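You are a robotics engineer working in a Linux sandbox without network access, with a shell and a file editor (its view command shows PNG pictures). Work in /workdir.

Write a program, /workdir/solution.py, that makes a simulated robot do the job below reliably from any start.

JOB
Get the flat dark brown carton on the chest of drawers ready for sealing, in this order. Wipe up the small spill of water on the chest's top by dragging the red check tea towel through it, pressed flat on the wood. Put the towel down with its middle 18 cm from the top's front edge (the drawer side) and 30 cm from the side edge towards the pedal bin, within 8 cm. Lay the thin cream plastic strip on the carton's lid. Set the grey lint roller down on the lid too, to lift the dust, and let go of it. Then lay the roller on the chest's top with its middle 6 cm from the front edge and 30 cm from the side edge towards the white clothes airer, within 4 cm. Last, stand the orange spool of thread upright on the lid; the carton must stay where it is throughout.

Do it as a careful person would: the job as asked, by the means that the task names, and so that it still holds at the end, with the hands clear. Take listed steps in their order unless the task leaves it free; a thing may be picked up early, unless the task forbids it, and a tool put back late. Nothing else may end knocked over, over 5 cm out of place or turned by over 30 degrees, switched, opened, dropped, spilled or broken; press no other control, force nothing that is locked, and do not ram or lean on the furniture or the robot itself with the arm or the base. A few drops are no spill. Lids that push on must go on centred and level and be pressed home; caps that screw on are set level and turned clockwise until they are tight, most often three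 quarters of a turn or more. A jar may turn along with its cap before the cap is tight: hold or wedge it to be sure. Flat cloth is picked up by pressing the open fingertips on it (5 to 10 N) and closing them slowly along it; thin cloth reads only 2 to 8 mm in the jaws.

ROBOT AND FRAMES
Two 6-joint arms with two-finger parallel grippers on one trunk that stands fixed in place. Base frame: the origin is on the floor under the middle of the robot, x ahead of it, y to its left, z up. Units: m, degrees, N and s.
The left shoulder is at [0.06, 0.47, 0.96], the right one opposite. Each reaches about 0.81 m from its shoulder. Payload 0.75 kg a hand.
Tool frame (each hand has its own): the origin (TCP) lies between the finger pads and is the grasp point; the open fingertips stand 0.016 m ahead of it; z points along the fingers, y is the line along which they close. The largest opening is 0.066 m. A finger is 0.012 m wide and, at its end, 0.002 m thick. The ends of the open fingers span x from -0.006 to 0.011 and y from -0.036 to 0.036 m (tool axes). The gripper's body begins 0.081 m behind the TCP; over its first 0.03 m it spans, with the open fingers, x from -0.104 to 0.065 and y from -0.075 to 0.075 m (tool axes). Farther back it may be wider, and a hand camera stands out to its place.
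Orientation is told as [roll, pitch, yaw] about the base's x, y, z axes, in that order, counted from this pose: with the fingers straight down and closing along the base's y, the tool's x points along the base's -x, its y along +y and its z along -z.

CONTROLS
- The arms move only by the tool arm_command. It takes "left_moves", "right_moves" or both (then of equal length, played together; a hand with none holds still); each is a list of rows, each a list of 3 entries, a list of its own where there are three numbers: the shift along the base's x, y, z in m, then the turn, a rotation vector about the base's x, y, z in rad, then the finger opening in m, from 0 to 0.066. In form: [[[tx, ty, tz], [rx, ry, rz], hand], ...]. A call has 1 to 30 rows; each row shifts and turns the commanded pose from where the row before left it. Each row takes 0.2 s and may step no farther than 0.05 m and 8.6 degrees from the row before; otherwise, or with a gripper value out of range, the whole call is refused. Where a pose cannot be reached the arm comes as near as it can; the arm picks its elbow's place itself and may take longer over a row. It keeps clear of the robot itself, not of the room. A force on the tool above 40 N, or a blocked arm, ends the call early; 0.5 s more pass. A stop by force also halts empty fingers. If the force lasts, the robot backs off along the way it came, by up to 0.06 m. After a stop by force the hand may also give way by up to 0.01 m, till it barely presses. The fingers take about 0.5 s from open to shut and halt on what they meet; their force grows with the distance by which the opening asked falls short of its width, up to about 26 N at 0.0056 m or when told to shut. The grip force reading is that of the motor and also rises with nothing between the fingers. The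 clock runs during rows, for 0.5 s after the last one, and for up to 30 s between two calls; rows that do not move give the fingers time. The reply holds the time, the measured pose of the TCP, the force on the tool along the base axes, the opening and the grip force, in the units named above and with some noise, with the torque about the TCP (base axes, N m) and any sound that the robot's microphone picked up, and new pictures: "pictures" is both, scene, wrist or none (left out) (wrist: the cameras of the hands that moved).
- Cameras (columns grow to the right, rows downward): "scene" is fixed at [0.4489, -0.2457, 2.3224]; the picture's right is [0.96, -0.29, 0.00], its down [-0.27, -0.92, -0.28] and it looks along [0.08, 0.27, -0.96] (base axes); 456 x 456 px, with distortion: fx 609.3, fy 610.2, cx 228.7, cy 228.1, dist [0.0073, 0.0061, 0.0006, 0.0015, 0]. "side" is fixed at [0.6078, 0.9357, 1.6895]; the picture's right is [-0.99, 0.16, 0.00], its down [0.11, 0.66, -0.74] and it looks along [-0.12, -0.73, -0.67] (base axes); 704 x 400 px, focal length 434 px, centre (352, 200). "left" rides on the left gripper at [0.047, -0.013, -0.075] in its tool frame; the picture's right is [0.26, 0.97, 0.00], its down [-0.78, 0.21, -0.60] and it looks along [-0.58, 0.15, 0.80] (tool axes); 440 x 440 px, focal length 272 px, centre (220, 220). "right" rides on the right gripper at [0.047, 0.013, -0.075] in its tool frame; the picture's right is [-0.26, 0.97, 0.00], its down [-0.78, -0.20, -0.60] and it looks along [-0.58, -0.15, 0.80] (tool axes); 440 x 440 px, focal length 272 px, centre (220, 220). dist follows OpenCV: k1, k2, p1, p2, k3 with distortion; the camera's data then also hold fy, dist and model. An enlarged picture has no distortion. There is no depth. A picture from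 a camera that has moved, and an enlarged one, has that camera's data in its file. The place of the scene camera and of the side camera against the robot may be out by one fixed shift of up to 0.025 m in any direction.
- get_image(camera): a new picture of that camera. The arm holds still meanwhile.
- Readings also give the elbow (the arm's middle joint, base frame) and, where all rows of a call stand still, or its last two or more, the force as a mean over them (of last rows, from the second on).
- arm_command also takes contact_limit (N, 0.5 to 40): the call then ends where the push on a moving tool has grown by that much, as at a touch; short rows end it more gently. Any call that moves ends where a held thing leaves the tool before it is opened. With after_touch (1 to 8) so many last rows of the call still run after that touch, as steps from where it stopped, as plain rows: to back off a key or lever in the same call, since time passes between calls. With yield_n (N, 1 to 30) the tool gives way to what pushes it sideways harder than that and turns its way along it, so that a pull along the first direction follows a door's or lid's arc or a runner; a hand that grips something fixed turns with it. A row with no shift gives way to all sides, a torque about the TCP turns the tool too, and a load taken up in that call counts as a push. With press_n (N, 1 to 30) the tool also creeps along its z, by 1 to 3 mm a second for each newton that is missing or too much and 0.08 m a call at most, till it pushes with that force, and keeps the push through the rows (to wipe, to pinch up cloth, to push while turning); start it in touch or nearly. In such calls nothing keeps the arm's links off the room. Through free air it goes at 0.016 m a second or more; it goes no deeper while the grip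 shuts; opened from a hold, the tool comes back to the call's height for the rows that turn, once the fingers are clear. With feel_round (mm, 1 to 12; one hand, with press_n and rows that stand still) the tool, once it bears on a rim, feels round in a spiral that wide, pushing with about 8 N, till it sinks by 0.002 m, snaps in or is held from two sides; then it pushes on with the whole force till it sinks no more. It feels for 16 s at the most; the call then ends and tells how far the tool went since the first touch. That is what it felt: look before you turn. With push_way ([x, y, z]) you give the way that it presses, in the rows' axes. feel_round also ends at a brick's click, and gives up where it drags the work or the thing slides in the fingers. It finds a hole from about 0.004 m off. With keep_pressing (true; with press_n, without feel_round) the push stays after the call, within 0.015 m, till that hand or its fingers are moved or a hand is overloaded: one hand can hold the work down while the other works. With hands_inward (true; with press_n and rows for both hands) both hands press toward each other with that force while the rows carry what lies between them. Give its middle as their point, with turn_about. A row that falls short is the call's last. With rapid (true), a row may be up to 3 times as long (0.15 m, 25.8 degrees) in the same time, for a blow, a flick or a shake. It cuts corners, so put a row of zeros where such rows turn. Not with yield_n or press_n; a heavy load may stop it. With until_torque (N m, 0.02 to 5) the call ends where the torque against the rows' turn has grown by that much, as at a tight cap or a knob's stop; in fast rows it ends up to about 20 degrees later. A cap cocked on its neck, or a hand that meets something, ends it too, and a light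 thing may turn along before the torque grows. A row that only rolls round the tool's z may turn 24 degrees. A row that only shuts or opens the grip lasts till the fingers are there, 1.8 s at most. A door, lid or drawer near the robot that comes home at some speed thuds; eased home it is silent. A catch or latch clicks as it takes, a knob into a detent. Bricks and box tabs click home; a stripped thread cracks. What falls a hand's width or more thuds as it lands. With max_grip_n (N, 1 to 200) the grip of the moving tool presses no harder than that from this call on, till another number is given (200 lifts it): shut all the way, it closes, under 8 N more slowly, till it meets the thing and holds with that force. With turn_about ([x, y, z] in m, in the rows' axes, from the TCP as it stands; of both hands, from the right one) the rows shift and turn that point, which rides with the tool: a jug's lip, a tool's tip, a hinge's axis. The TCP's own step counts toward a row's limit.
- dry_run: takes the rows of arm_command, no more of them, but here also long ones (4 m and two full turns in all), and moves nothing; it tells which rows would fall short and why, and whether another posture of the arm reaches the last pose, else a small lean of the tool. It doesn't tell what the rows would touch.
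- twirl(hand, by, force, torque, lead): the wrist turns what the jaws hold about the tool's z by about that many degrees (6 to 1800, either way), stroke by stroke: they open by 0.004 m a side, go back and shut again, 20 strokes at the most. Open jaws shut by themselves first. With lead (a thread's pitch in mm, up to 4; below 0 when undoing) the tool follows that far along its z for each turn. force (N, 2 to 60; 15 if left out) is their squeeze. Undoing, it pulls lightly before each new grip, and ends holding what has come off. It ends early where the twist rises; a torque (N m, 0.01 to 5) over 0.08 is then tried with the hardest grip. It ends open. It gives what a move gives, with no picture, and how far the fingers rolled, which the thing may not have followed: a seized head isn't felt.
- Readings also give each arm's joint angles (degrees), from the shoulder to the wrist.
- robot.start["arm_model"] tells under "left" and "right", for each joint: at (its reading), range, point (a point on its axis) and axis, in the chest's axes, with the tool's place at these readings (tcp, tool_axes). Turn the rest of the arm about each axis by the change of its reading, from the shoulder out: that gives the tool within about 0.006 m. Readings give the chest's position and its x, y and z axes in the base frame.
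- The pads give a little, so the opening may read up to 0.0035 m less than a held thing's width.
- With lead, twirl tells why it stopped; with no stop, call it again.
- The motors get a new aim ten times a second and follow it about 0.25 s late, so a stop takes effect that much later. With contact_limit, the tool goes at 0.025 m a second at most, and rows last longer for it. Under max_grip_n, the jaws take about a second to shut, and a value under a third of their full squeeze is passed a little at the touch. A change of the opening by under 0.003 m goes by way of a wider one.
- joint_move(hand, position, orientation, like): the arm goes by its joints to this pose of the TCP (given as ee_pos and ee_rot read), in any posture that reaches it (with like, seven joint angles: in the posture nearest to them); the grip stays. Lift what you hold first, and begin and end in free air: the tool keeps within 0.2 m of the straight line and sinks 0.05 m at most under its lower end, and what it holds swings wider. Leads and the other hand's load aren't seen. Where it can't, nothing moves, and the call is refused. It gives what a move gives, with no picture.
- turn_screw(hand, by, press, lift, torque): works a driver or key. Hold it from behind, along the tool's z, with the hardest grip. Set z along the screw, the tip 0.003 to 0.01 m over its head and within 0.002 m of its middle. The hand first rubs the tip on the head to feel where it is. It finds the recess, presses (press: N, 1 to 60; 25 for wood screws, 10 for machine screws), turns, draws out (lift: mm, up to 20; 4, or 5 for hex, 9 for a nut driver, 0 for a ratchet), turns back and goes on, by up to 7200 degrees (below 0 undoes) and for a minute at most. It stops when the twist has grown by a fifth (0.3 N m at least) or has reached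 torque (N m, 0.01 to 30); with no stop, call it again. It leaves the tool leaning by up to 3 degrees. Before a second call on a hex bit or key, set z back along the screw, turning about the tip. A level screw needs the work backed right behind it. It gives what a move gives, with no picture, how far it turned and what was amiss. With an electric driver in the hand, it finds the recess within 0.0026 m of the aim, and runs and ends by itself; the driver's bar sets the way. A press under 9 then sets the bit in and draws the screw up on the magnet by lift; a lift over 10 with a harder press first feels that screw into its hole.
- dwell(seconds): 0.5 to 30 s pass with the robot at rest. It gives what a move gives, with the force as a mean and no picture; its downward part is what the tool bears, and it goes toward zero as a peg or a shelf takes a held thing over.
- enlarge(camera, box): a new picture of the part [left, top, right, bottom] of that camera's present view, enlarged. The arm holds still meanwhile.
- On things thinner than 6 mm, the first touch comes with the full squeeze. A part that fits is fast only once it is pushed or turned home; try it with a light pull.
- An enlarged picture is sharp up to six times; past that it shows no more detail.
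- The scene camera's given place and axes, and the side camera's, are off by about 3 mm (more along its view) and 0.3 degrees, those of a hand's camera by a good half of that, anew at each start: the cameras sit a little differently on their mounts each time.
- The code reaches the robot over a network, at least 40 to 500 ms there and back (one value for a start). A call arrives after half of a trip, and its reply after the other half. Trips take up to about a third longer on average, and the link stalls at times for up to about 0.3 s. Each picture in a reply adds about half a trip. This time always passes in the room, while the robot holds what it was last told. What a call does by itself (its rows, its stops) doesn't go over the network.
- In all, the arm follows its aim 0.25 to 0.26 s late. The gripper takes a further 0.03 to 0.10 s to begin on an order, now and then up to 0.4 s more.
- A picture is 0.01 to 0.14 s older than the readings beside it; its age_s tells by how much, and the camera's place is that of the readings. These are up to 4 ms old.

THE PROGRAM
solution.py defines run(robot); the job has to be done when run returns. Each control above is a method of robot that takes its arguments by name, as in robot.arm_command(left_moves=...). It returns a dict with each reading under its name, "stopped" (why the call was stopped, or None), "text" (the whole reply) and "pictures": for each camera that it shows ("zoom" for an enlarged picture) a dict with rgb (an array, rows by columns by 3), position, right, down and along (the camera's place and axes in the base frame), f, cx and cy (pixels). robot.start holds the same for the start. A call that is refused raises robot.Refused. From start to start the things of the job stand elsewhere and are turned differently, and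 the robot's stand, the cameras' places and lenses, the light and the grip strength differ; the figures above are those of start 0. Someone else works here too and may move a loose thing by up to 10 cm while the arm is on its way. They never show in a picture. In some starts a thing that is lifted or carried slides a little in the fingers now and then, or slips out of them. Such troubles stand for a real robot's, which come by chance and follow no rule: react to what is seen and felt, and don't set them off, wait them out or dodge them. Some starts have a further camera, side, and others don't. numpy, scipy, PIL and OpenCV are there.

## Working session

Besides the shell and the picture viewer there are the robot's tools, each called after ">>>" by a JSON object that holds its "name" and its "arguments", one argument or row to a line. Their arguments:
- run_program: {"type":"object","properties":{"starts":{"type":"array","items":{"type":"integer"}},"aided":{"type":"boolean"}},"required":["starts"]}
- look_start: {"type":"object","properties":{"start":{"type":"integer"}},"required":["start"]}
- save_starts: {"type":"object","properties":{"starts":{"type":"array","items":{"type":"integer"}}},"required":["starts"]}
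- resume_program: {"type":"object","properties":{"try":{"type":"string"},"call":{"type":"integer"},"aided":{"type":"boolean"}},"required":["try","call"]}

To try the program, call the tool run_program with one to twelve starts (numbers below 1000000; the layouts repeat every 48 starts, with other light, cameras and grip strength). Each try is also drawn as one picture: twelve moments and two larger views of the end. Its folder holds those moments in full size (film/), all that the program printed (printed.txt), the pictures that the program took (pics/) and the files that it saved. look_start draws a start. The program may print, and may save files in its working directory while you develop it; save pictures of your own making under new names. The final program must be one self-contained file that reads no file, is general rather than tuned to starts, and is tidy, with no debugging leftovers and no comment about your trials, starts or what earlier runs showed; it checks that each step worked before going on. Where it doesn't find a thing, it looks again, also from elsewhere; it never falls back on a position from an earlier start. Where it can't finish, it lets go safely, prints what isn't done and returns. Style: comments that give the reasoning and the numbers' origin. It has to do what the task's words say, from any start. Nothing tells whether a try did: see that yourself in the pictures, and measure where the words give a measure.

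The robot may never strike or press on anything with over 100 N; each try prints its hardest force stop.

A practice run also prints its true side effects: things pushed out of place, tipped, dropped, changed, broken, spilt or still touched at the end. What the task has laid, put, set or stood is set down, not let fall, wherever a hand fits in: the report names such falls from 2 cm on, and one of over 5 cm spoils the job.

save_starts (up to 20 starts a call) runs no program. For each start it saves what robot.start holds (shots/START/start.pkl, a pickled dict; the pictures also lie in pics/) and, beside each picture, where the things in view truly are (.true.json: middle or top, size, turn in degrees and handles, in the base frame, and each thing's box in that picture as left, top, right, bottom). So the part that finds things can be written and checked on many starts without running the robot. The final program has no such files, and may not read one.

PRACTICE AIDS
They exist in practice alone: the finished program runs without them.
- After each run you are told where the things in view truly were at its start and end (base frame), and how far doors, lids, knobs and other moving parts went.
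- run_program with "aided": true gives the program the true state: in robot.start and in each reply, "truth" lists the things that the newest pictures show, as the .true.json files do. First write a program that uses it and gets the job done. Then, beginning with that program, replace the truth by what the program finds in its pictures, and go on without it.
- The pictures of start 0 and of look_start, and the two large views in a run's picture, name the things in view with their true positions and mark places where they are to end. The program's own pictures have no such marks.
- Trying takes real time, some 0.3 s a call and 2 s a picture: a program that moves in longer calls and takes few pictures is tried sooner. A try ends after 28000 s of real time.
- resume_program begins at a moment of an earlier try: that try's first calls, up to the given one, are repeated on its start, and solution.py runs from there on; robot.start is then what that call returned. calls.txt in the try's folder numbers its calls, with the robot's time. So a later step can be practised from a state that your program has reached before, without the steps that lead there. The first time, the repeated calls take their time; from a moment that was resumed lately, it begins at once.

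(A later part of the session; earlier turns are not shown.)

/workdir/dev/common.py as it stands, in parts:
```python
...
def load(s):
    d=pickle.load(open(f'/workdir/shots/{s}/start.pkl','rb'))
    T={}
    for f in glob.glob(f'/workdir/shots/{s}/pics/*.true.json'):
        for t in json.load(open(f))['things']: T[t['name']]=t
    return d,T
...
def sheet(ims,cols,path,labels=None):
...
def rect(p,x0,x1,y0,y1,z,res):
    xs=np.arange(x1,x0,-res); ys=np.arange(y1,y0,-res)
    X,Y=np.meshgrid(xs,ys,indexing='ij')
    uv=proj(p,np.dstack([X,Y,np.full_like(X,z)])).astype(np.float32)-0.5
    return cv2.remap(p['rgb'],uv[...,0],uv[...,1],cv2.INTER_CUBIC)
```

View /workdir/v/a.png

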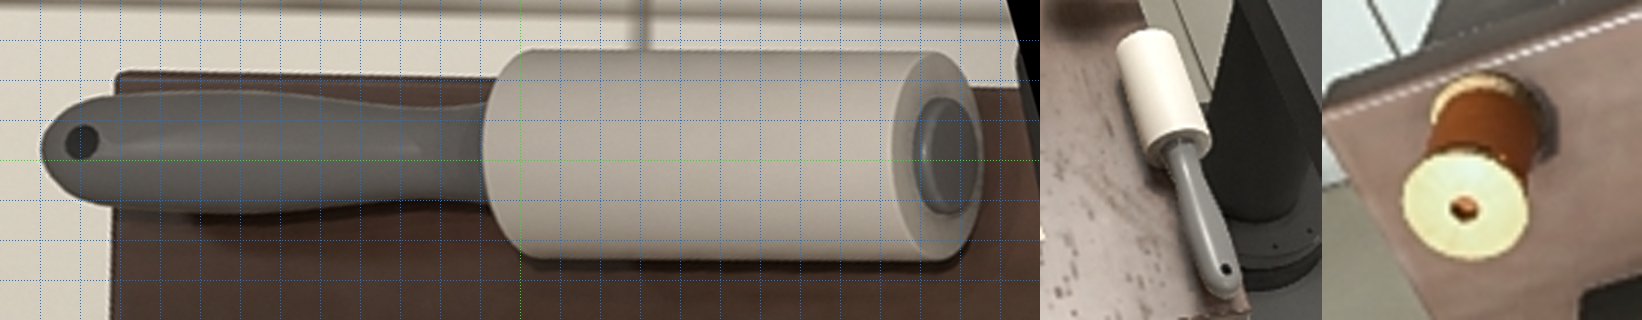

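```bash
cd /workdir; ls; ls dev; cat dev/common.py; cat dev/xlib.py; cat solution.py
```

```text
dev
pics
runs
shots
solution.py
start0
v
__pycache__
common.py
errmodel.py
handerr.pkl
handerr.py
shifts.pkl
stats.py
wipeview.py
xlib.py
import pickle, json, glob, os, numpy as np, cv2
from PIL import Image
def load(s):
    d=pickle.load(open(f'/workdir/shots/{s}/start.pkl','rb'))
    T={}
    for f in glob.glob(f'/workdir/shots/{s}/pics/*.true.json'):
        for t in json.load(open(f))['things']: T[t['name']]=t
    return d,T
def starts(): return sorted(int(x) for x in os.listdir('/workdir/shots'))
def sheet(ims,cols,path,labels=None):
    h=max(i.shape[0] for i in ims); w=max(i.shape[1] for i in ims)
    rows=(len(ims)+cols-1)//cols
    S=np.zeros((rows*h,cols*w,3),np.uint8)
    for k,i in enumerate(ims):
        if i.ndim==2: i=np.dstack([i]*3)
        i=np.ascontiguousarray(i).astype(np.uint8).copy()
        if labels: cv2.putText(i,str(labels[k]),(4,16),0,0.55,(0,255,255),2)
        S[k//cols*h:k//cols*h+i.shape[0],k%cols*w:k%cols*w+i.shape[1]]=i
    Image.fromarray(S).save(path)
def proj(p,P):
    P=np.asarray(P,float); d=P-p['position']
    z=d@p['along']; x=d@p['right']/z; y=d@p['down']/z
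    if 'dist' in p and p['dist'] is not None:
        k1,k2,p1,p2,k3=p['dist']; r2=x*x+y*y; k=1+k1*r2+k2*r2**2+k3*r2**3
        x,y=x*k+2*p1*x*y+p2*(r2+2*x*x), y*k+p1*(r2+2*y*y)+2*p2*x*y
    return np.stack([p['f']*x+p['cx'],p.get('fy',p['f'])*y+p['cy']],-1)
def rect(p,x0,x1,y0,y1,z,res):
    xs=np.arange(x1,x0,-res); ys=np.arange(y1,y0,-res)
    X,Y=np.meshgrid(xs,ys,indexing='ij')
    uv=proj(p,np.dstack([X,Y,np.full_like(X,z)])).astype(np.float32)-0.5
    return cv2.remap(p['rgb'],uv[...,0],uv[...,1],cv2.INTER_CUBIC)
"""Experiment helpers (development only)."""
import numpy as np, time, pickle
from scipy.spatial.transform import Rotation as Rot
R0=np.diag([-1.,1,-1])
SH={'left':np.array([0.06,0.47,0.96]),'right':np.array([0.06,-0.47,0.96])}
def pose(r,h): return np.array(r[h+'_ee_pos']), Rot.from_euler('xyz',r[h+'_ee_rot'],degrees=True).as_matrix()@R0
def tool(yaw,tilt,side=0): return Rot.from_euler('ZYX',[yaw,-tilt,side],degrees=True).as_matrix()@R0
def proj(p,P):
    d=np.asarray(P,float)-p['position']; z=d@p['along']
    return np.array([p['f']*(d@p['right'])/z+p['cx'],p['f']*(d@p['down'])/z+p['cy']])
def reach(h,p,R): return np.linalg.norm(np.asarray(p)-0.2*R[:,2]-SH[h])
def radial(h,p,lim=0.55,mint=0):
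    d=np.asarray(p)-SH[h]; yaw=np.degrees(np.arctan2(d[1],d[0]))
    for t in range(mint,60):
        if reach(h,p,tool(yaw,t))<lim: break
    return yaw,t
class X:
    def __init__(s,robot):
        s.r=robot; s.last=robot.start; s.log=[('start',robot.start)]; s.gap={'left':0.066,'right':0.066}; s.t0=time.time()
        s.T={t['name']:t for t in robot.start.get('truth',[])}
        s.cmd={h:pose(robot.start,h) for h in SH}
        if s.T:
            c=s.T['chest of drawers top']; s.O=np.array([c['top'][0]-0.223,c['top'][1],0.95])
    def W(s,u,v,z=0): return s.O+[u,v,z]
    def note(s,tag,r,h=None):
        s.log.append((tag,r))
        for t in r.get('truth',[]): s.T[t['name']]=t
        if h:
            s.last=r; p,R=pose(r,h); e=(p-s.cmd[h][0])*1000; er=np.degrees(Rot.from_matrix(R@s.cmd[h][1].T).as_rotvec())
            s.say(f"{tag:10s} t={r['clock']} uvz={np.round(p-s.O,4)} err={np.round(e,1)} {np.round(er,1)} F={r[h+'_wrist_force']} gap={r[h+'_finger_gap']} gf={r[h+'_finger_force']} reach={reach(h,p,R):.3f} stop={r['stopped']} real={time.time()-s.t0:.0f}")
    def rows(s,h,p,R,gap,v,n=None):
        p0,Q=s.cmd[h]; d=np.asarray(p)-p0; rv=Rot.from_matrix(R@Q.T).as_rotvec()
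        if n is None: n=max(1,int(np.ceil(np.linalg.norm(d)/v)),int(np.ceil(np.linalg.norm(rv)/0.14)))
        g=np.linspace(s.gap[h],gap,n+1)[1:]
        s.cmd[h]=(np.asarray(p,float),R); s.gap[h]=gap
        return [[(d/n).tolist(),(rv/n).tolist(),float(x)] for x in g]
    def go(s,tag,h,p=None,R=None,gap=None,v=0.035,n=None,**kw):
        return s.path(tag,h,[s.cmd[h][0] if p is None else p],R,gap,v,n,**kw)
    def path(s,tag,h,ps,R=None,gap=None,v=0.035,n=None,**kw):
        rows=[]
        for p in ps: rows+=s.rows(h,p,s.cmd[h][1] if R is None else R,s.gap[h] if gap is None else gap,v,n)
        while rows:
            k=dict(kw)
            if len(rows)>30: k.pop('pictures',None)
            r=s.r.arm_command(**{h+'_moves':rows[:30]},**k); rows=rows[30:]
        s.note(tag,r,h); return r
    def sync(s,h): s.cmd[h]=(pose(s.last,h)[0],s.cmd[h][1])
    def zoom(s,tag,P,half):
        sc=s.r.start['pictures']['scene']; c=proj(sc,P); w=half*sc['f']/((np.asarray(P)-sc['position'])@sc['along'])
        c=np.clip(c,w,456-w)
        r=s.r.enlarge(camera='scene',box=[int(c[0]-w),int(c[1]-w),int(c[0]+w),int(c[1]+w)]); s.note(tag,r); return r
    def pic(s,tag,cam): r=s.r.get_image(camera=cam); s.note(tag,r); return r
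    def park(s,h):
        k=np.sign(SH[h][1]); p=s.cmd[h][0].copy(); p[2]=max(p[2],1.1); s.go('rise',h,p,v=0.045); s.go('park',h,[0.1,k*0.19,1.15],tool(-k*80,0),v=0.045)
    def tell(s):
        for n in ['red check tea towel','lint roller','plastic strip','brown carton','thread spool']:
            t=s.T[n]; s.say('   ',n,np.round(np.array(t['centre'])-s.O,3),t.get('yaw'),t.get('tilt'),np.round(np.array(t['corners'])-s.O,3).tolist() if 'corners' in t else '',t.get('top_z',''))
    def save(s): pickle.dump(s.log,open('log.pkl','wb'))
    def say(s,*a):
        with open('log.txt','a') as f: print(*a,file=f)
import sys; sys.path.insert(0,'/workdir/dev')
from xlib import *
def run(robot):
    x=X(robot); h='left'
    x.tell()
    u,v=0.19,-0.065
    x.park('right'); x.park('left'); x.pic('first','scene')
    P=x.W(u,v,0.02); yaw,t=radial(h,P,0.54); t=min(t,40); x.say(yaw,t); R=tool(yaw,t); R2=tool(yaw-25,t*0.5)
    pk=dict(push_way=[0,0,-1])
    x.go('over',h,P+[-0.04,0.03,0.07],R,0.06)
    x.go('down',h,P+[0,0,0.03],v=0.012)
    x.go('touch',h,P+[0,0,-0.004],v=0.008)
    x.go('press',h,n=5,press_n=7,**pk); x.sync(h)
    r=x.go('pinch',h,gap=0.0,n=12,press_n=7,pictures='wrist',**pk); x.sync(h)
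    if r['stopped']: x.go('pinch2',h,gap=0.0,n=4,press_n=7,**pk); x.sync(h)
    x.tell()
    z=x.cmd[h][0][2]-0.95
    x.go('drag',h,x.W(0.062,0.015,z),R2,v=0.01,press_n=5,pictures='scene',**pk); x.tell()
    x.path('wipe',h,[x.W(0.062,0.035,z),x.W(0.062,-0.01,z),x.W(0.062,0.02,z)],v=0.008,press_n=5,**pk); x.tell()
    x.go('back',h,x.W(0.165,-0.04,z),R,v=0.01,press_n=5,**pk); x.tell(); x.sync(h)
    x.go('unload',h,x.cmd[h][0]+[0,0,0.015],n=2)
    x.go('open',h,gap=0.04,n=4)
    x.park(h); x.pic('end','scene'); x.zoom('z',x.W(0.1,0,0),0.15); x.tell()
    x.save()
```

```bash
cd /workdir; cat dev/stats.py; cat dev/errmodel.py; cat dev/handerr.py; cat shots/0/pics/000_scene.true.json | head -150
```

```text
from common import *
from scipy import ndimage as ni, optimize as op
def chans(rgb,s=0.7):
    l=np.log(cv2.GaussianBlur(rgb.astype(np.float32),(0,0),s)+6); return l
def samp(im,uv): return ni.map_coordinates(im,[uv[...,1]-0.5,uv[...,0]-0.5],order=1,mode='nearest')
def shift_of(p,T):
    l=chans(p['rgb']); m=l[...,0]+l[...,2]-2*l[...,1]; m=np.clip(m,np.median(m)-0.1,np.median(m)+0.25)
    c=np.array(T['chest of drawers top']['top']); E=[];N=[]
    for t in np.linspace(-1,1,60):
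        E+=[c+[-0.223,t*0.39,0],c+[t*0.21,0.4,0],c+[t*0.21,-0.4,0],c+[0.225,t*0.39,0]]; N+=[[-1,0,0],[0,1,0],[0,-1,0],[1,0,0]]
    E=np.array(E);N=np.array(N,float)
    def sc(d,w): return -np.mean(samp(m,proj(p,E-N*w-d))-samp(m,proj(p,E+N*w-d)))
    g=np.arange(-0.032,0.033,0.008)
    best=min(((sc(np.array([a,b,z]),0.007),a,b,z) for a in g for b in g for z in g[::2]))
    d=np.array(best[1:])
    for w in (0.004,0.002): d=op.minimize(sc,d,args=(w,),method='Nelder-Mead',options=dict(initial_simplex=np.vstack([d,d+np.eye(3)*0.004]),xatol=1e-4)).x
    return d
if __name__=='__main__':
  S={};out={}
  for s in starts():
    d,T=load(s); p=dict(d['pictures']['scene']); sh=shift_of(p,T); p['position']=p['position']+sh; out[s]=sh
    l=chans(p['rgb']); O=np.array(T['chest of drawers top']['top'])-[0.219,0,0]
    def ax(t): a=np.radians(t['yaw']); return np.array([np.cos(a),np.sin(a),0])
    rng=np.random.default_rng(0); U=lambda a,b: rng.uniform(a,b,200)
    box=lambda u0,u1,v0,v1,z: O+np.c_[U(u0,u1),U(v0,v1),np.full(200,z)]
    r=T['lint roller']; rc=np.array(r['centre']); hd=np.array(r['handles'][0])-rc; hd/=np.linalg.norm(hd)
    st=T['plastic strip']; ca=T['brown carton']; sp=np.array(T['thread spool']['centre']); an=U(0,6.28)
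    P={'towel':box(0.17,0.4,-0.1,0.3,0.003),'woodL':box(0.15,0.4,0.345,0.385,0),'woodM':box(0.01,0.11,-0.1,-0.04,0),'spill':box(0.052,0.068,-0.005,0.02,0),
       'wall':box(0.46,0.5,-0.3,0.3,0),'front':box(-0.03,-0.01,-0.3,0.3,0),'right':box(0.05,0.3,-0.47,-0.44,0),
       'lid':np.array(ca['centre'])+[0,0,0.0375]+np.c_[U(-.14,.14),U(-.05,.05),U(0,0)],
       'strip':np.array(st['centre'])+[0,0,0.006]+U(-.07,.07)[:,None]*ax(st),
       'head':rc+[0,0,0.025]-U(0.02,0.09)[:,None]*hd,'handle':rc+[0,0,0.01]+U(0.02,0.08)[:,None]*hd,
       'spool':sp+[0,0,0.0215]+0.009*np.c_[np.cos(an),np.sin(an),0*an]}
    V={k:np.median(np.stack([samp(l[...,c],proj(p,q)) for c in range(3)],-1),0) for k,q in P.items()}
    S.setdefault('white',[]).append([V['towel'][1],V['towel'][0]-V['towel'][1],V['towel'][1]-V['towel'][2],V['towel'][0]+V['towel'][2]-2*V['towel'][1]])
    for k,v in V.items():
        v=v-V['towel']; S.setdefault(k,[]).append([v[1],v[0]-v[1],v[1]-v[2],v[0]+v[2]-2*v[1]])
  np.set_printoptions(precision=2,suppress=True,linewidth=200)
  for k,v in S.items():
    q=np.percentile(np.array(v),[3,50,97],axis=0); print(f'{k:7s} lum',q[:,0],' R-G',q[:,1],' G-B',q[:,2],' m',q[:,3])
  print(np.array(list(out.values()))[:10]*1000, np.linalg.norm(list(out.values()),axis=1).max())
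  pickle.dump(out,open('shifts.pkl','wb'))
from common import *
from scipy.spatial.transform import Rotation as Rot
D=pickle.load(open('handerr.pkl','rb')); M=load(0)[0]['arm_model']
def jac(h,q,P):
    m=M[h]; Q=np.eye(3); t=np.array([0,0,0.96]); J=[]
    for a,pt,q0,qi in zip(m['axis'],m['point'],m['at'],q):
        a=np.array(a); pt=np.array(pt)
        if not a.any(): continue
        aw=Q@a; pw=Q@pt+t; J.append(np.r_[aw,np.cross(aw,P-pw)])
        r=Rot.from_rotvec(a*np.radians(qi-q0)).as_matrix(); t=t+Q@(pt-r@pt); Q=Q@r
    return np.array(J).T, Q@m['tcp']+t
W=np.r_[[1/np.radians(0.7)]*3,[1/0.0025]*3]
def basis(kind,h,q,P,R,F):
    J,_=jac(h,q,P); Z=np.zeros((3,3)); I=np.eye(3); B=[]
    if 'j' in kind: B.append(J*np.radians([1,1,1,3,3,3]))
    if 't' in kind: B.append(np.vstack([R,Z])*np.radians(3))
    if 'b' in kind: B.append(np.vstack([I,Z])*np.radians(3))
    if 'p' in kind: B.append(np.vstack([Z,I])*0.004)
    if 'q' in kind: B.append(np.vstack([Z,R])*0.004)
    return np.hstack(B)
print('fk err',max(np.linalg.norm(jac(h,q,P)[1]-P) for s,h,q,x,P,R,F,c in D))
for kind in ['bp','tp','jp','jtp','jtpq','jtbpq']:
    E=[]
    for key in sorted({d[:2] for d in D}):
        G=[d for d in D if d[:2]==key and abs(d[3][5])<0.015]
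        A=[basis(kind,d[1],d[2],d[4],d[5],d[6]) for d in G]; y=[d[3] for d in G]
        for i in range(len(G)):
            a=np.vstack([W[:,None]*A[k] for k in range(len(G)) if k!=i]); b=np.concatenate([W*y[k] for k in range(len(G)) if k!=i])
            th=np.linalg.solve(a.T@a+np.eye(a.shape[1]),a.T@b); E.append(y[i]-A[i]@th)
        if kind=='jp': print(key,(th[:6]*[1,1,1,3,3,3]).round(1),(th[6:]*4).round(1))
    E=np.array(E); print(kind,np.degrees(E[:,:3].std(0)).round(2),(E[:,3:].std(0)*1000).round(1))
from stats import *
from xlib import pose
from scipy.spatial.transform import Rotation as Rot
import sys
def red(rgb,s):
    l=chans(rgb,0.6); m=l[...,0]+l[...,2]-2*l[...,1]
    lum=l.mean(-1)
    f=np.clip((m-0.15)/0.4,0,1)*(lum>3.6)+0.0
    return f
def moved(p,P,x):
    Q=Rot.from_rotvec(x[:3]).as_matrix(); q=dict(p)
    q['position']=P+x[3:]+Q@(p['position']-P)
    for k in('right','down','along'): q[k]=Q@p[k]
    return q
out=[]
for s in [1,29,3,7]:
    log=pickle.load(open(f'../runs/005_start{s}/log.pkl','rb')); T={t['name']:t for t in log[0][1]['truth']}
    sc=[r for t,r in log if t=='scene'][0]['pictures']['scene']; sh=shift_of(sc,T)
    z=dict([r for t,r in log if t=='towel'][0]['pictures']['zoom']); z['position']=z['position']+sh
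    f=red(z['rgb'],0); O=np.array(T['chest of drawers top']['top'])-[0.223,0,0]
    U,V=np.meshgrid(np.arange(0.1,0.45,0.003),np.arange(-0.16,0.35,0.003)); G=O+np.stack([U,V,0*U+0.002],-1).reshape(-1,3)
    ref=samp(cv2.GaussianBlur(f,(0,0),1),proj(z,G)); L=G[ref>0.6]
    for t,r in log:
        if t!='pose': continue
        h=list(r['pictures'])[0]; p=r['pictures'][h]; P,R=pose(r,h); g=red(p['rgb'],0)
        dark=cv2.dilate((cv2.GaussianBlur(p['rgb'].astype(np.float32).mean(-1),(0,0),2)<42).astype(np.uint8),np.ones((9,9)))
        ys,xs=np.nonzero((g>0.6)&(dark==0)&(ni.maximum_filter(p['rgb'][...,1],9)>120))
        if len(ys)<300: continue
        k=np.random.default_rng(0).choice(len(ys),300); ys,xs=ys[k]+.5,xs[k]+.5
        from scipy.spatial import cKDTree
        tree=cKDTree(L[:,:2])
        def res(x):
            q=moved(p,P,x); d=q['along']+np.outer((xs-q['cx'])/q['f'],q['right'])+np.outer((ys-q['cy'])/q['f'],q['down'])
            tt=(0.952-q['position'][2])/np.minimum(d[:,2],-0.05); W=q['position']+d*tt[:,None]
            return W,tt,-d[:,2]/np.linalg.norm(d,axis=1)
        # distance field
        gx=np.arange(0,0.6,0.001); gy=np.arange(-0.3,0.5,0.001); UU,VV=np.meshgrid(gx,gy,indexing='ij')
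        if 'D' not in z:
            rr=samp(cv2.GaussianBlur(f,(0,0),0.7),proj(z,O+np.stack([UU,VV,0*UU+0.002],-1)))>0.5
            rr&=(UU>0.1)&(UU<0.45)&(VV>-0.16)&(VV<0.35)
            z['D']=cv2.GaussianBlur((ni.distance_transform_edt(~rr)-ni.distance_transform_edt(rr)+4).clip(0).astype(np.float32),(0,0),1)*0.001
        def r2(x):
            W,tt,sn=res(x); d=ni.map_coordinates(z['D'],[(W[:,0]-O[0])*1000,(W[:,1]-O[1]+0.3)*1000],order=1,mode='nearest')
            return np.r_[d*w,x[3:]*0.02]
        _,tt,sn=res(np.zeros(6)); w=np.clip(0.2/tt*sn,0,1)
        best=None
        for a in (-4,0,4):
          for b in (-4,0,4):
            o=op.least_squares(r2,np.r_[np.radians([a,b,0]),0,0,0],loss='soft_l1',f_scale=0.003,x_scale=[.05]*3+[.01]*3,max_nfev=30)
            if best is None or o.cost<best.cost: best=o
        x=best.x; q=np.array(r[h+'_joint angles'])
        out.append((s,h,q,x,P,R,np.array(r[h+'_wrist_force']),best.cost))
        print(s,h[0],'rot(base)',np.degrees(x[:3]).round(1),'tool',np.degrees(R.T@x[:3]).round(1),'pos',(x[3:]*1000).round(0),'cost %.1f'%(best.cost*1e4),q[[0,1,3,4,5,6]].round(), int(r[h+'_wrist_force'][0]))
pickle.dump(out,open('handerr.pkl','wb'))
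{"time_s": 0.0, "things": [{"name": "red check tea towel", "centre": [0.632, 0.302, 0.951], "corners": [[0.482, 0.523, 0.951], [0.502, 0.079, 0.951], [0.794, 0.069, 0.951], [0.774, 0.513, 0.951]], "top_z": 0.953, "box": [156, 72, 335, 262]}, {"name": "chest of drawers top", "top": [0.573, 0.2, 0.95], "size": [0.788, 0.438], "yaw": -90.0}, {"name": "plastic strip", "centre": [0.394, 0.015, 0.956], "size": [0.17, 0.014, 0.012], "yaw": 86.0, "tilt": 0, "foot_top_z": [0.95, 0.962], "box": [166, 266, 186, 340]}, {"name": "brown carton", "centre": [0.6, -0.06, 0.987], "size": [0.36, 0.19, 0.075], "yaw": 180.0, "tilt": 0, "foot_top_z": [0.95, 1.025], "box": [183, 239, 370, 373]}, {"name": "lint roller", "centre": [0.369, 0.486, 0.976], "size": [0.217, 0.051, 0.051], "yaw": -91.0, "tilt": 0, "foot_top_z": [0.95, 1.001], "handles": [[0.37, 0.542, 0.976]], "box": [100, 78, 135, 164]}, {"name": "thread spool", "centre": [0.364, -0.156, 0.971], "size": [0.028, 0.028, 0.043], "yaw": -64.0, "tilt": 0, "foot_top_z": [0.95, 0.993], "box": [176, 374, 191, 388]}, {"name": "top chest drawer", "centre": [0.506, 0.2, 0.81], "handles": [[0.336, 0.401, 0.831], [0.336, -0.001, 0.831]], "moves": "slides", "axis": [-1.0, 0.0, 0.0], "now": 0.0, "shut_open": [0.0, 0.343]}]}
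```

View /workdir/start0/pics/000_scene.png

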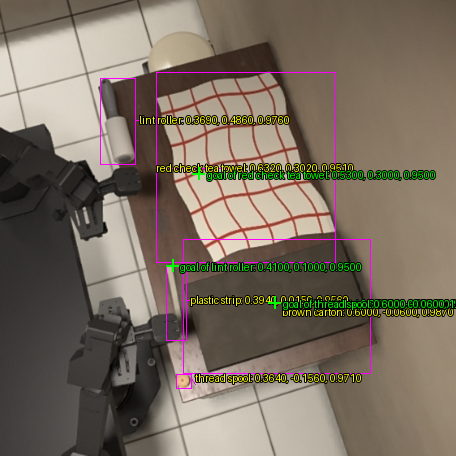

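```bash
cd /workdir/dev; cat > overview.py <<'E'
from common import *
sh=pickle.load(open('shifts.pkl','rb'))
ims=[];L=[]
for s in range(24):
    d,T=load(s); p=dict(d['pictures']['scene']); p['position']=p['position']+sh[s]
    O=np.array(T['chest of drawers top']['top'])-[0.223,0,0]
    ims.append(rect(p,O[0]-0.12,O[0]+0.52,O[1]-0.5,O[1]+0.5,0.95,0.0025)); L.append(f'{s} {O[0]:.2f} {O[1]:.2f}')
sheet(ims,4,'../v/ov.png',L)
for s in range(36):
    d,T=load(s); O=np.array(T['chest of drawers top']['top'])-[0.223,0,0]
    f=lambda n:(np.array(T[n]['centre'][:2]).round(3).tolist(),T[n].get('yaw')) if n in T else None
    print(s,O[:2].round(3),'car',f('brown carton'),'str',f('plastic strip'),'rol',f('lint roller'),'sp',f('thread spool'))
E
python overview.py
```

```text
0 [0.35 0.2 ] car ([0.6, -0.06], 180.0) str ([0.394, 0.015], 86.0) rol ([0.369, 0.486], -91.0) sp ([0.364, -0.156], -64.0)
1 [0.35 0.1 ] car ([0.6, -0.16], 180.0) str ([0.375, -0.163], 79.0) rol ([0.428, 0.349], -91.0) sp ([0.436, -0.285], 14.0)
2 [0.35 0.1 ] car ([0.601, -0.141], -4.0) str ([0.375, -0.14], 90.0) rol ([0.427, 0.368], -88.0) sp ([0.37, -0.262], 1.0)
3 [ 0.3  -0.25] car ([0.55, -0.51], -180.0) str ([0.325, -0.49], 90.0) rol ([0.352, 0.024], -81.0) sp ([0.327, -0.633], 23.0)
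4 [0.3  0.15] car ([0.55, -0.11], 180.0) str ([0.318, -0.063], -99.0) rol ([0.342, 0.403], -84.0) sp ([0.316, -0.214], 131.0)
5 [0.3  0.25] car ([0.55, -0.01], 180.0) str ([0.321, 0.074], 97.0) rol ([0.343, 0.569], 97.0) sp ([0.33, -0.128], 80.0)
6 [0.45 0.15] car ([0.7, -0.11], 180.0) str ([0.475, -0.09], 90.0) rol ([0.486, 0.364], 101.0) sp ([0.49, -0.22], 90.0)
7 [0.4  0.05] car ([0.65, -0.21], 180.0) str ([0.411, -0.15], -85.0) rol ([0.434, 0.271], 100.0) sp ([0.431, -0.269], -102.0)
8 [0.35 0.1 ] car ([0.6, -0.16], 180.0) str ([0.388, -0.095], -86.0) rol ([0.427, 0.386], -89.0) sp ([0.367, -0.269], -154.0)
9 [0.35 0.2 ] car ([0.6, -0.06], 180.0) str ([0.372, -0.095], -90.0) rol ([0.411, 0.39], -102.0) sp ([0.508, -0.183], -91.0)
10 [0.4  0.35] car ([0.65, 0.09], 180.0) str ([0.417, 0.139], 94.0) rol ([0.433, 0.652], 89.0) sp ([0.428, -0.009], -57.0)
11 [0.4  0.05] car ([0.649, -0.223], 176.0) str ([0.42, -0.09], -79.0) rol ([0.447, 0.23], -94.0) sp ([0.426, -0.331], 37.0)
12 [0.35 0.15] car ([0.582, -0.144], 0.0) str ([0.373, -0.061], 95.0) rol ([0.42, 0.375], 96.0) sp ([0.363, -0.211], -49.0)
13 [ 0.35 -0.3 ] car ([0.6, -0.56], -180.0) str ([0.357, -0.571], -88.0) rol ([0.427, 0.015], -95.0) sp ([0.42, -0.687], 103.0)
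14 [0.4  0.15] car ([0.65, -0.11], 180.0) str ([0.409, -0.045], 91.0) rol ([0.472, 0.374], 86.0) sp ([0.43, -0.209], -124.0)
15 [0.35 0.2 ] car ([0.6, -0.06], 180.0) str ([0.373, 0.01], 72.0) rol ([0.387, 0.498], 89.0) sp ([0.366, -0.151], -127.0)
16 [0.4  0.05] car ([0.65, -0.21], -180.0) str ([0.425, -0.19], 90.0) rol ([0.453, 0.278], 93.0) sp ([0.42, -0.306], -71.0)
17 [0.4  0.15] car ([0.65, -0.11], 180.0) str ([0.439, -0.06], -93.0) rol ([0.45, 0.382], 112.0) sp ([0.439, -0.195], -79.0)
18 [0.35 0.1 ] car ([0.601, -0.202], 7.0) str ([0.375, -0.14], 90.0) rol ([0.386, 0.413], 80.0) sp ([0.373, -0.256], -90.0)
19 [0.35 0.2 ] car ([0.591, -0.041], -177.0) str ([0.375, -0.04], 90.0) rol ([0.388, 0.442], -90.0) sp ([0.365, -0.175], -95.0)
20 [0.3  0.25] car ([0.55, -0.01], 180.0) str ([0.325, 0.01], 90.0) rol ([0.357, 0.446], -89.0) sp ([0.318, -0.117], -119.0)
21 [0.4  0.15] car ([0.65, -0.11], 180.0) str ([0.425, -0.09], 90.0) rol ([0.464, 0.47], 99.0) sp ([0.413, -0.212], 148.0)
22 [0.35 0.2 ] car ([0.6, -0.06], 180.0) str ([0.359, -0.04], 85.0) rol ([0.391, 0.503], 110.0) sp ([0.39, -0.17], 90.0)
23 [0.35 0.1 ] car ([0.6, -0.16], 180.0) str ([0.385, -0.138], -98.0) rol ([0.403, 0.319], -90.0) sp ([0.39, -0.27], 90.0)
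24 [0.35 0.2 ] car ([0.6, -0.06], 180.0) str ([0.375, -0.04], 90.0) rol ([0.424, 0.485], 96.0) sp ([0.36, -0.178], -101.0)
25 [0.4  0.05] car ([0.65, -0.246], 167.0) str ([0.425, -0.19], 90.0) rol ([0.461, 0.276], 105.0) sp ([0.412, -0.331], 108.0)
26 [0.35 0.1 ] car ([0.6, -0.16], 180.0) str ([0.363, -0.099], 92.0) rol ([0.4, 0.35], 90.0) sp ([0.451, -0.289], -98.0)
27 [ 0.35 -0.3 ] car ([0.6, -0.56], -180.0) str ([0.375, -0.54], 90.0) rol ([0.393, -0.002], 112.0) sp ([0.382, -0.684], 120.0)
28 [0.35 0.2 ] car ([0.6, -0.06], 180.0) str ([0.375, -0.04], 90.0) rol ([0.383, 0.465], 78.0) sp ([0.365, -0.158], -82.0)
29 [0.3  0.05] car ([0.548, -0.238], -169.0) str ([0.325, -0.19], 90.0) rol ([0.343, 0.362], 106.0) sp ([0.316, -0.329], 61.0)
30 [0.3  0.25] car ([0.55, -0.01], 180.0) str ([0.321, 0.022], -78.0) rol ([0.353, 0.505], 94.0) sp ([0.329, -0.116], -140.0)
31 [0.4  0.15] car ([0.65, -0.11], 180.0) str ([0.431, -0.108], 77.0) rol ([0.432, 0.353], -81.0) sp ([0.44, -0.22], 90.0)
32 [0.3  0.05] car ([0.554, -0.277], -1.0) str ([0.325, -0.19], 90.0) rol ([0.353, 0.255], 106.0) sp ([0.325, -0.318], 37.0)
33 [0.35 0.1 ] car ([0.602, -0.185], -177.0) str ([0.379, -0.135], 87.0) rol ([0.395, 0.419], 105.0) sp ([0.385, -0.276], 159.0)
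34 [0.35 0.1 ] car ([0.6, -0.16], 180.0) str ([0.377, -0.13], -93.0) rol ([0.422, 0.417], -95.0) sp ([0.386, -0.258], -118.0)
35 [0.4 0.2] car ([0.649, -0.09], -179.0) str ([0.423, 0.002], 96.0) rol ([0.459, 0.459], -91.0) sp ([0.417, -0.152], 36.0)
```

View /workdir/v/ov.png

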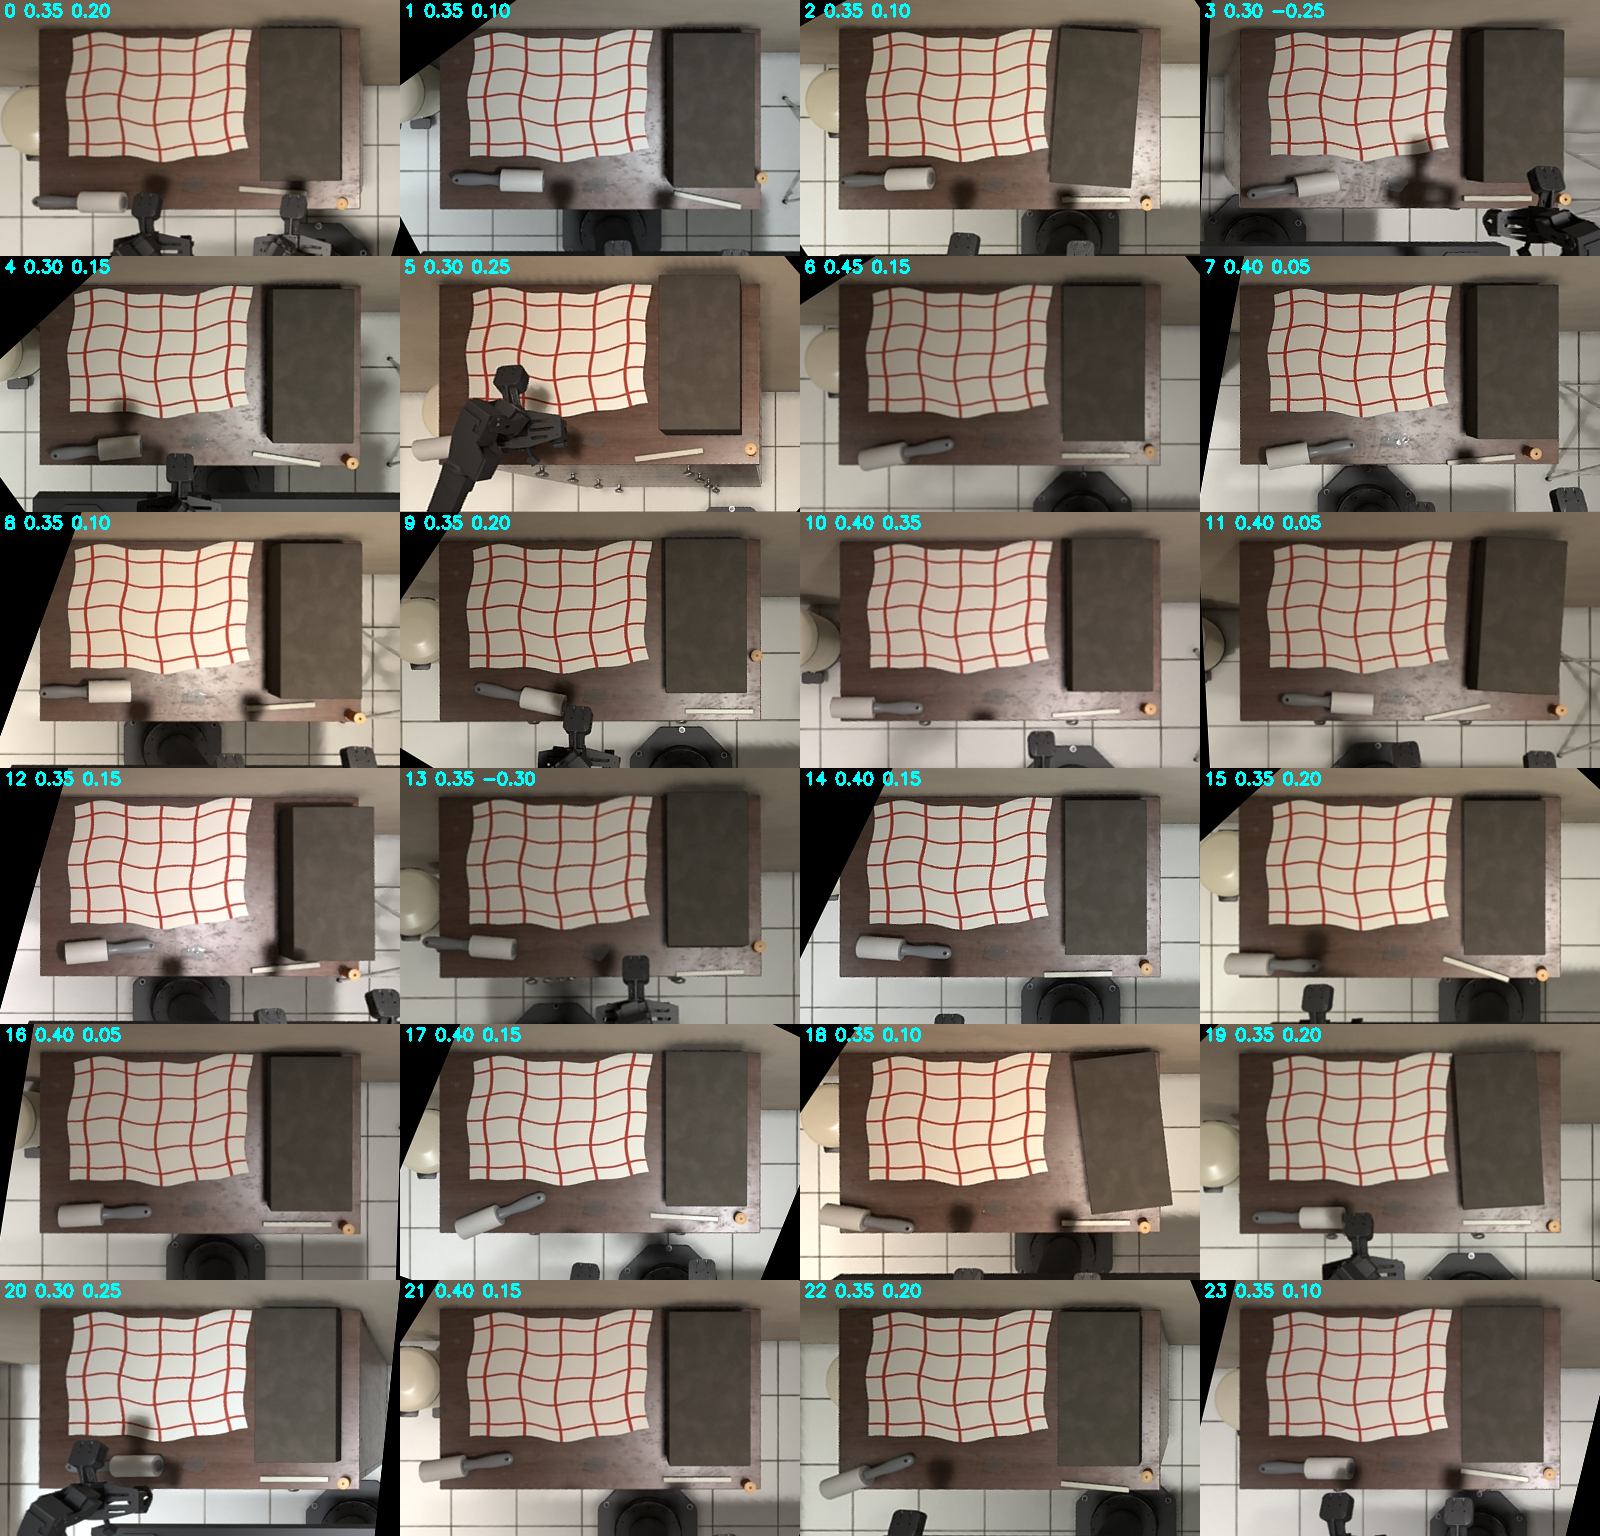

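```bash
cd /workdir/dev; python - <<'E'
from common import *
d,T=load(0)
M=d['arm_model']['left']
for k in M: print(k,np.round(M[k],3).tolist())
print(d['pictures']['scene'].keys(), d['pictures']['left'].keys())
names=set()
for s in range(36):
    d,T=load(s); names|=set(T)
print(names)
for s in [1,3,7,8,11,13,27]:
    d,T=load(s); O=np.array(T['chest of drawers top']['top'])-[0.223,0,0]
    print(s,O,[(n,T[n].get('centre'),T[n].get('size'),T[n].get('yaw')) for n in T if 'air' in n or 'bin' in n])
sheet([load(s)[0]['pictures']['side']['rgb'] for s in (1,3,7,8,13,27)],3,'../v/side.png',(1,3,7,8,13,27))
E
```

```text
at [49.21, 3.04, 0.0, 67.32, -0.01, 110.3, 49.14]
range [[-175.0, 175.0], [-104.0, 70.0], [0.0, 0.0], [2.0, 178.0], [-175.0, 175.0], [-105.0, 126.0], [-175.0, 175.0]]
point [[0.06, 0.47, -0.048], [0.06, 0.47, 0.0], [0.06, 0.47, 0.0], [0.109, 0.413, 0.296], [0.232, 0.27, 0.364], [0.294, 0.199, 0.397], [0.293, 0.2, 0.293]]
axis [[0.0, 0.0, -1.0], [0.757, 0.653, 0.0], [0.0, 0.0, 0.0], [0.757, 0.653, 0.0], [-0.615, 0.713, -0.336], [0.757, 0.653, 0.0], [0.007, -0.009, 1.0]]Traceback (most recent call last):
  File "<stdin>", line 4, in <module>
    return _wrapfunc(a, 'round', decimals=decimals, out=out)
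    return _wrapit(obj, method, *args, **kwds)
    result = getattr(arr, method)(*args, **kwds)
numpy._core._exceptions._UFuncOutputCastingError: Cannot cast ufunc 'multiply' output from dtype('float64') to dtype('bool') with casting rule 'same_kind'
```

View /workdir/v/side.png

```text
The path /workdir/v/side.png does not exist. Please provide a valid path.
```

```bash
cd /workdir/dev; python - <<'E'
from common import *
d,T=load(0)
M=d['arm_model']['left']
for k in list(M)[4:]: print(k,M[k])
print(d['pictures']['scene'].keys(), d['pictures']['left'].keys())
names=set()
for s in range(36):
    d,T=load(s); names|=set(T)
print(names)
for s in [1,3,7,8,11,13,27]:
    d,T=load(s); O=np.array(T['chest of drawers top']['top'])-[0.223,0,0]
    print(s,O,[(n,T[n].get('centre'),T[n].get('size'),T[n].get('yaw')) for n in T if 'air' in n or 'bin' in n])
sheet([load(s)[0]['pictures']['side']['rgb'] for s in (1,3,7,8,13,27)],3,'../v/side.png',(1,3,7,8,13,27))
E
```

```text
slides [False, False, False, False, False, False, False]
tcp [0.2924, 0.2008, 0.1976]
tool_axes [[-1.0, 0.0004, 0.0066], [0.0005, 1.0, 0.0087], [-0.0066, 0.0087, -0.9999]]
dict_keys(['position', 'right', 'down', 'along', 'f', 'cx', 'cy', 'fy', 'dist', 'model', 'age_s', 'rgb']) dict_keys(['position', 'right', 'down', 'along', 'f', 'cx', 'cy', 'age_s', 'rgb'])
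{'top chest drawer', 'thread spool', 'red check tea towel', 'brown carton', 'chest of drawers top', 'plastic strip', 'lint roller'}
1 [0.35 0.1  0.95] []
3 [ 0.3  -0.25  0.95] []
7 [0.4  0.05 0.95] []
8 [0.35 0.1  0.95] []
11 [0.4  0.05 0.95] []
13 [ 0.35 -0.3   0.95] []
27 [ 0.35 -0.3   0.95] []
```

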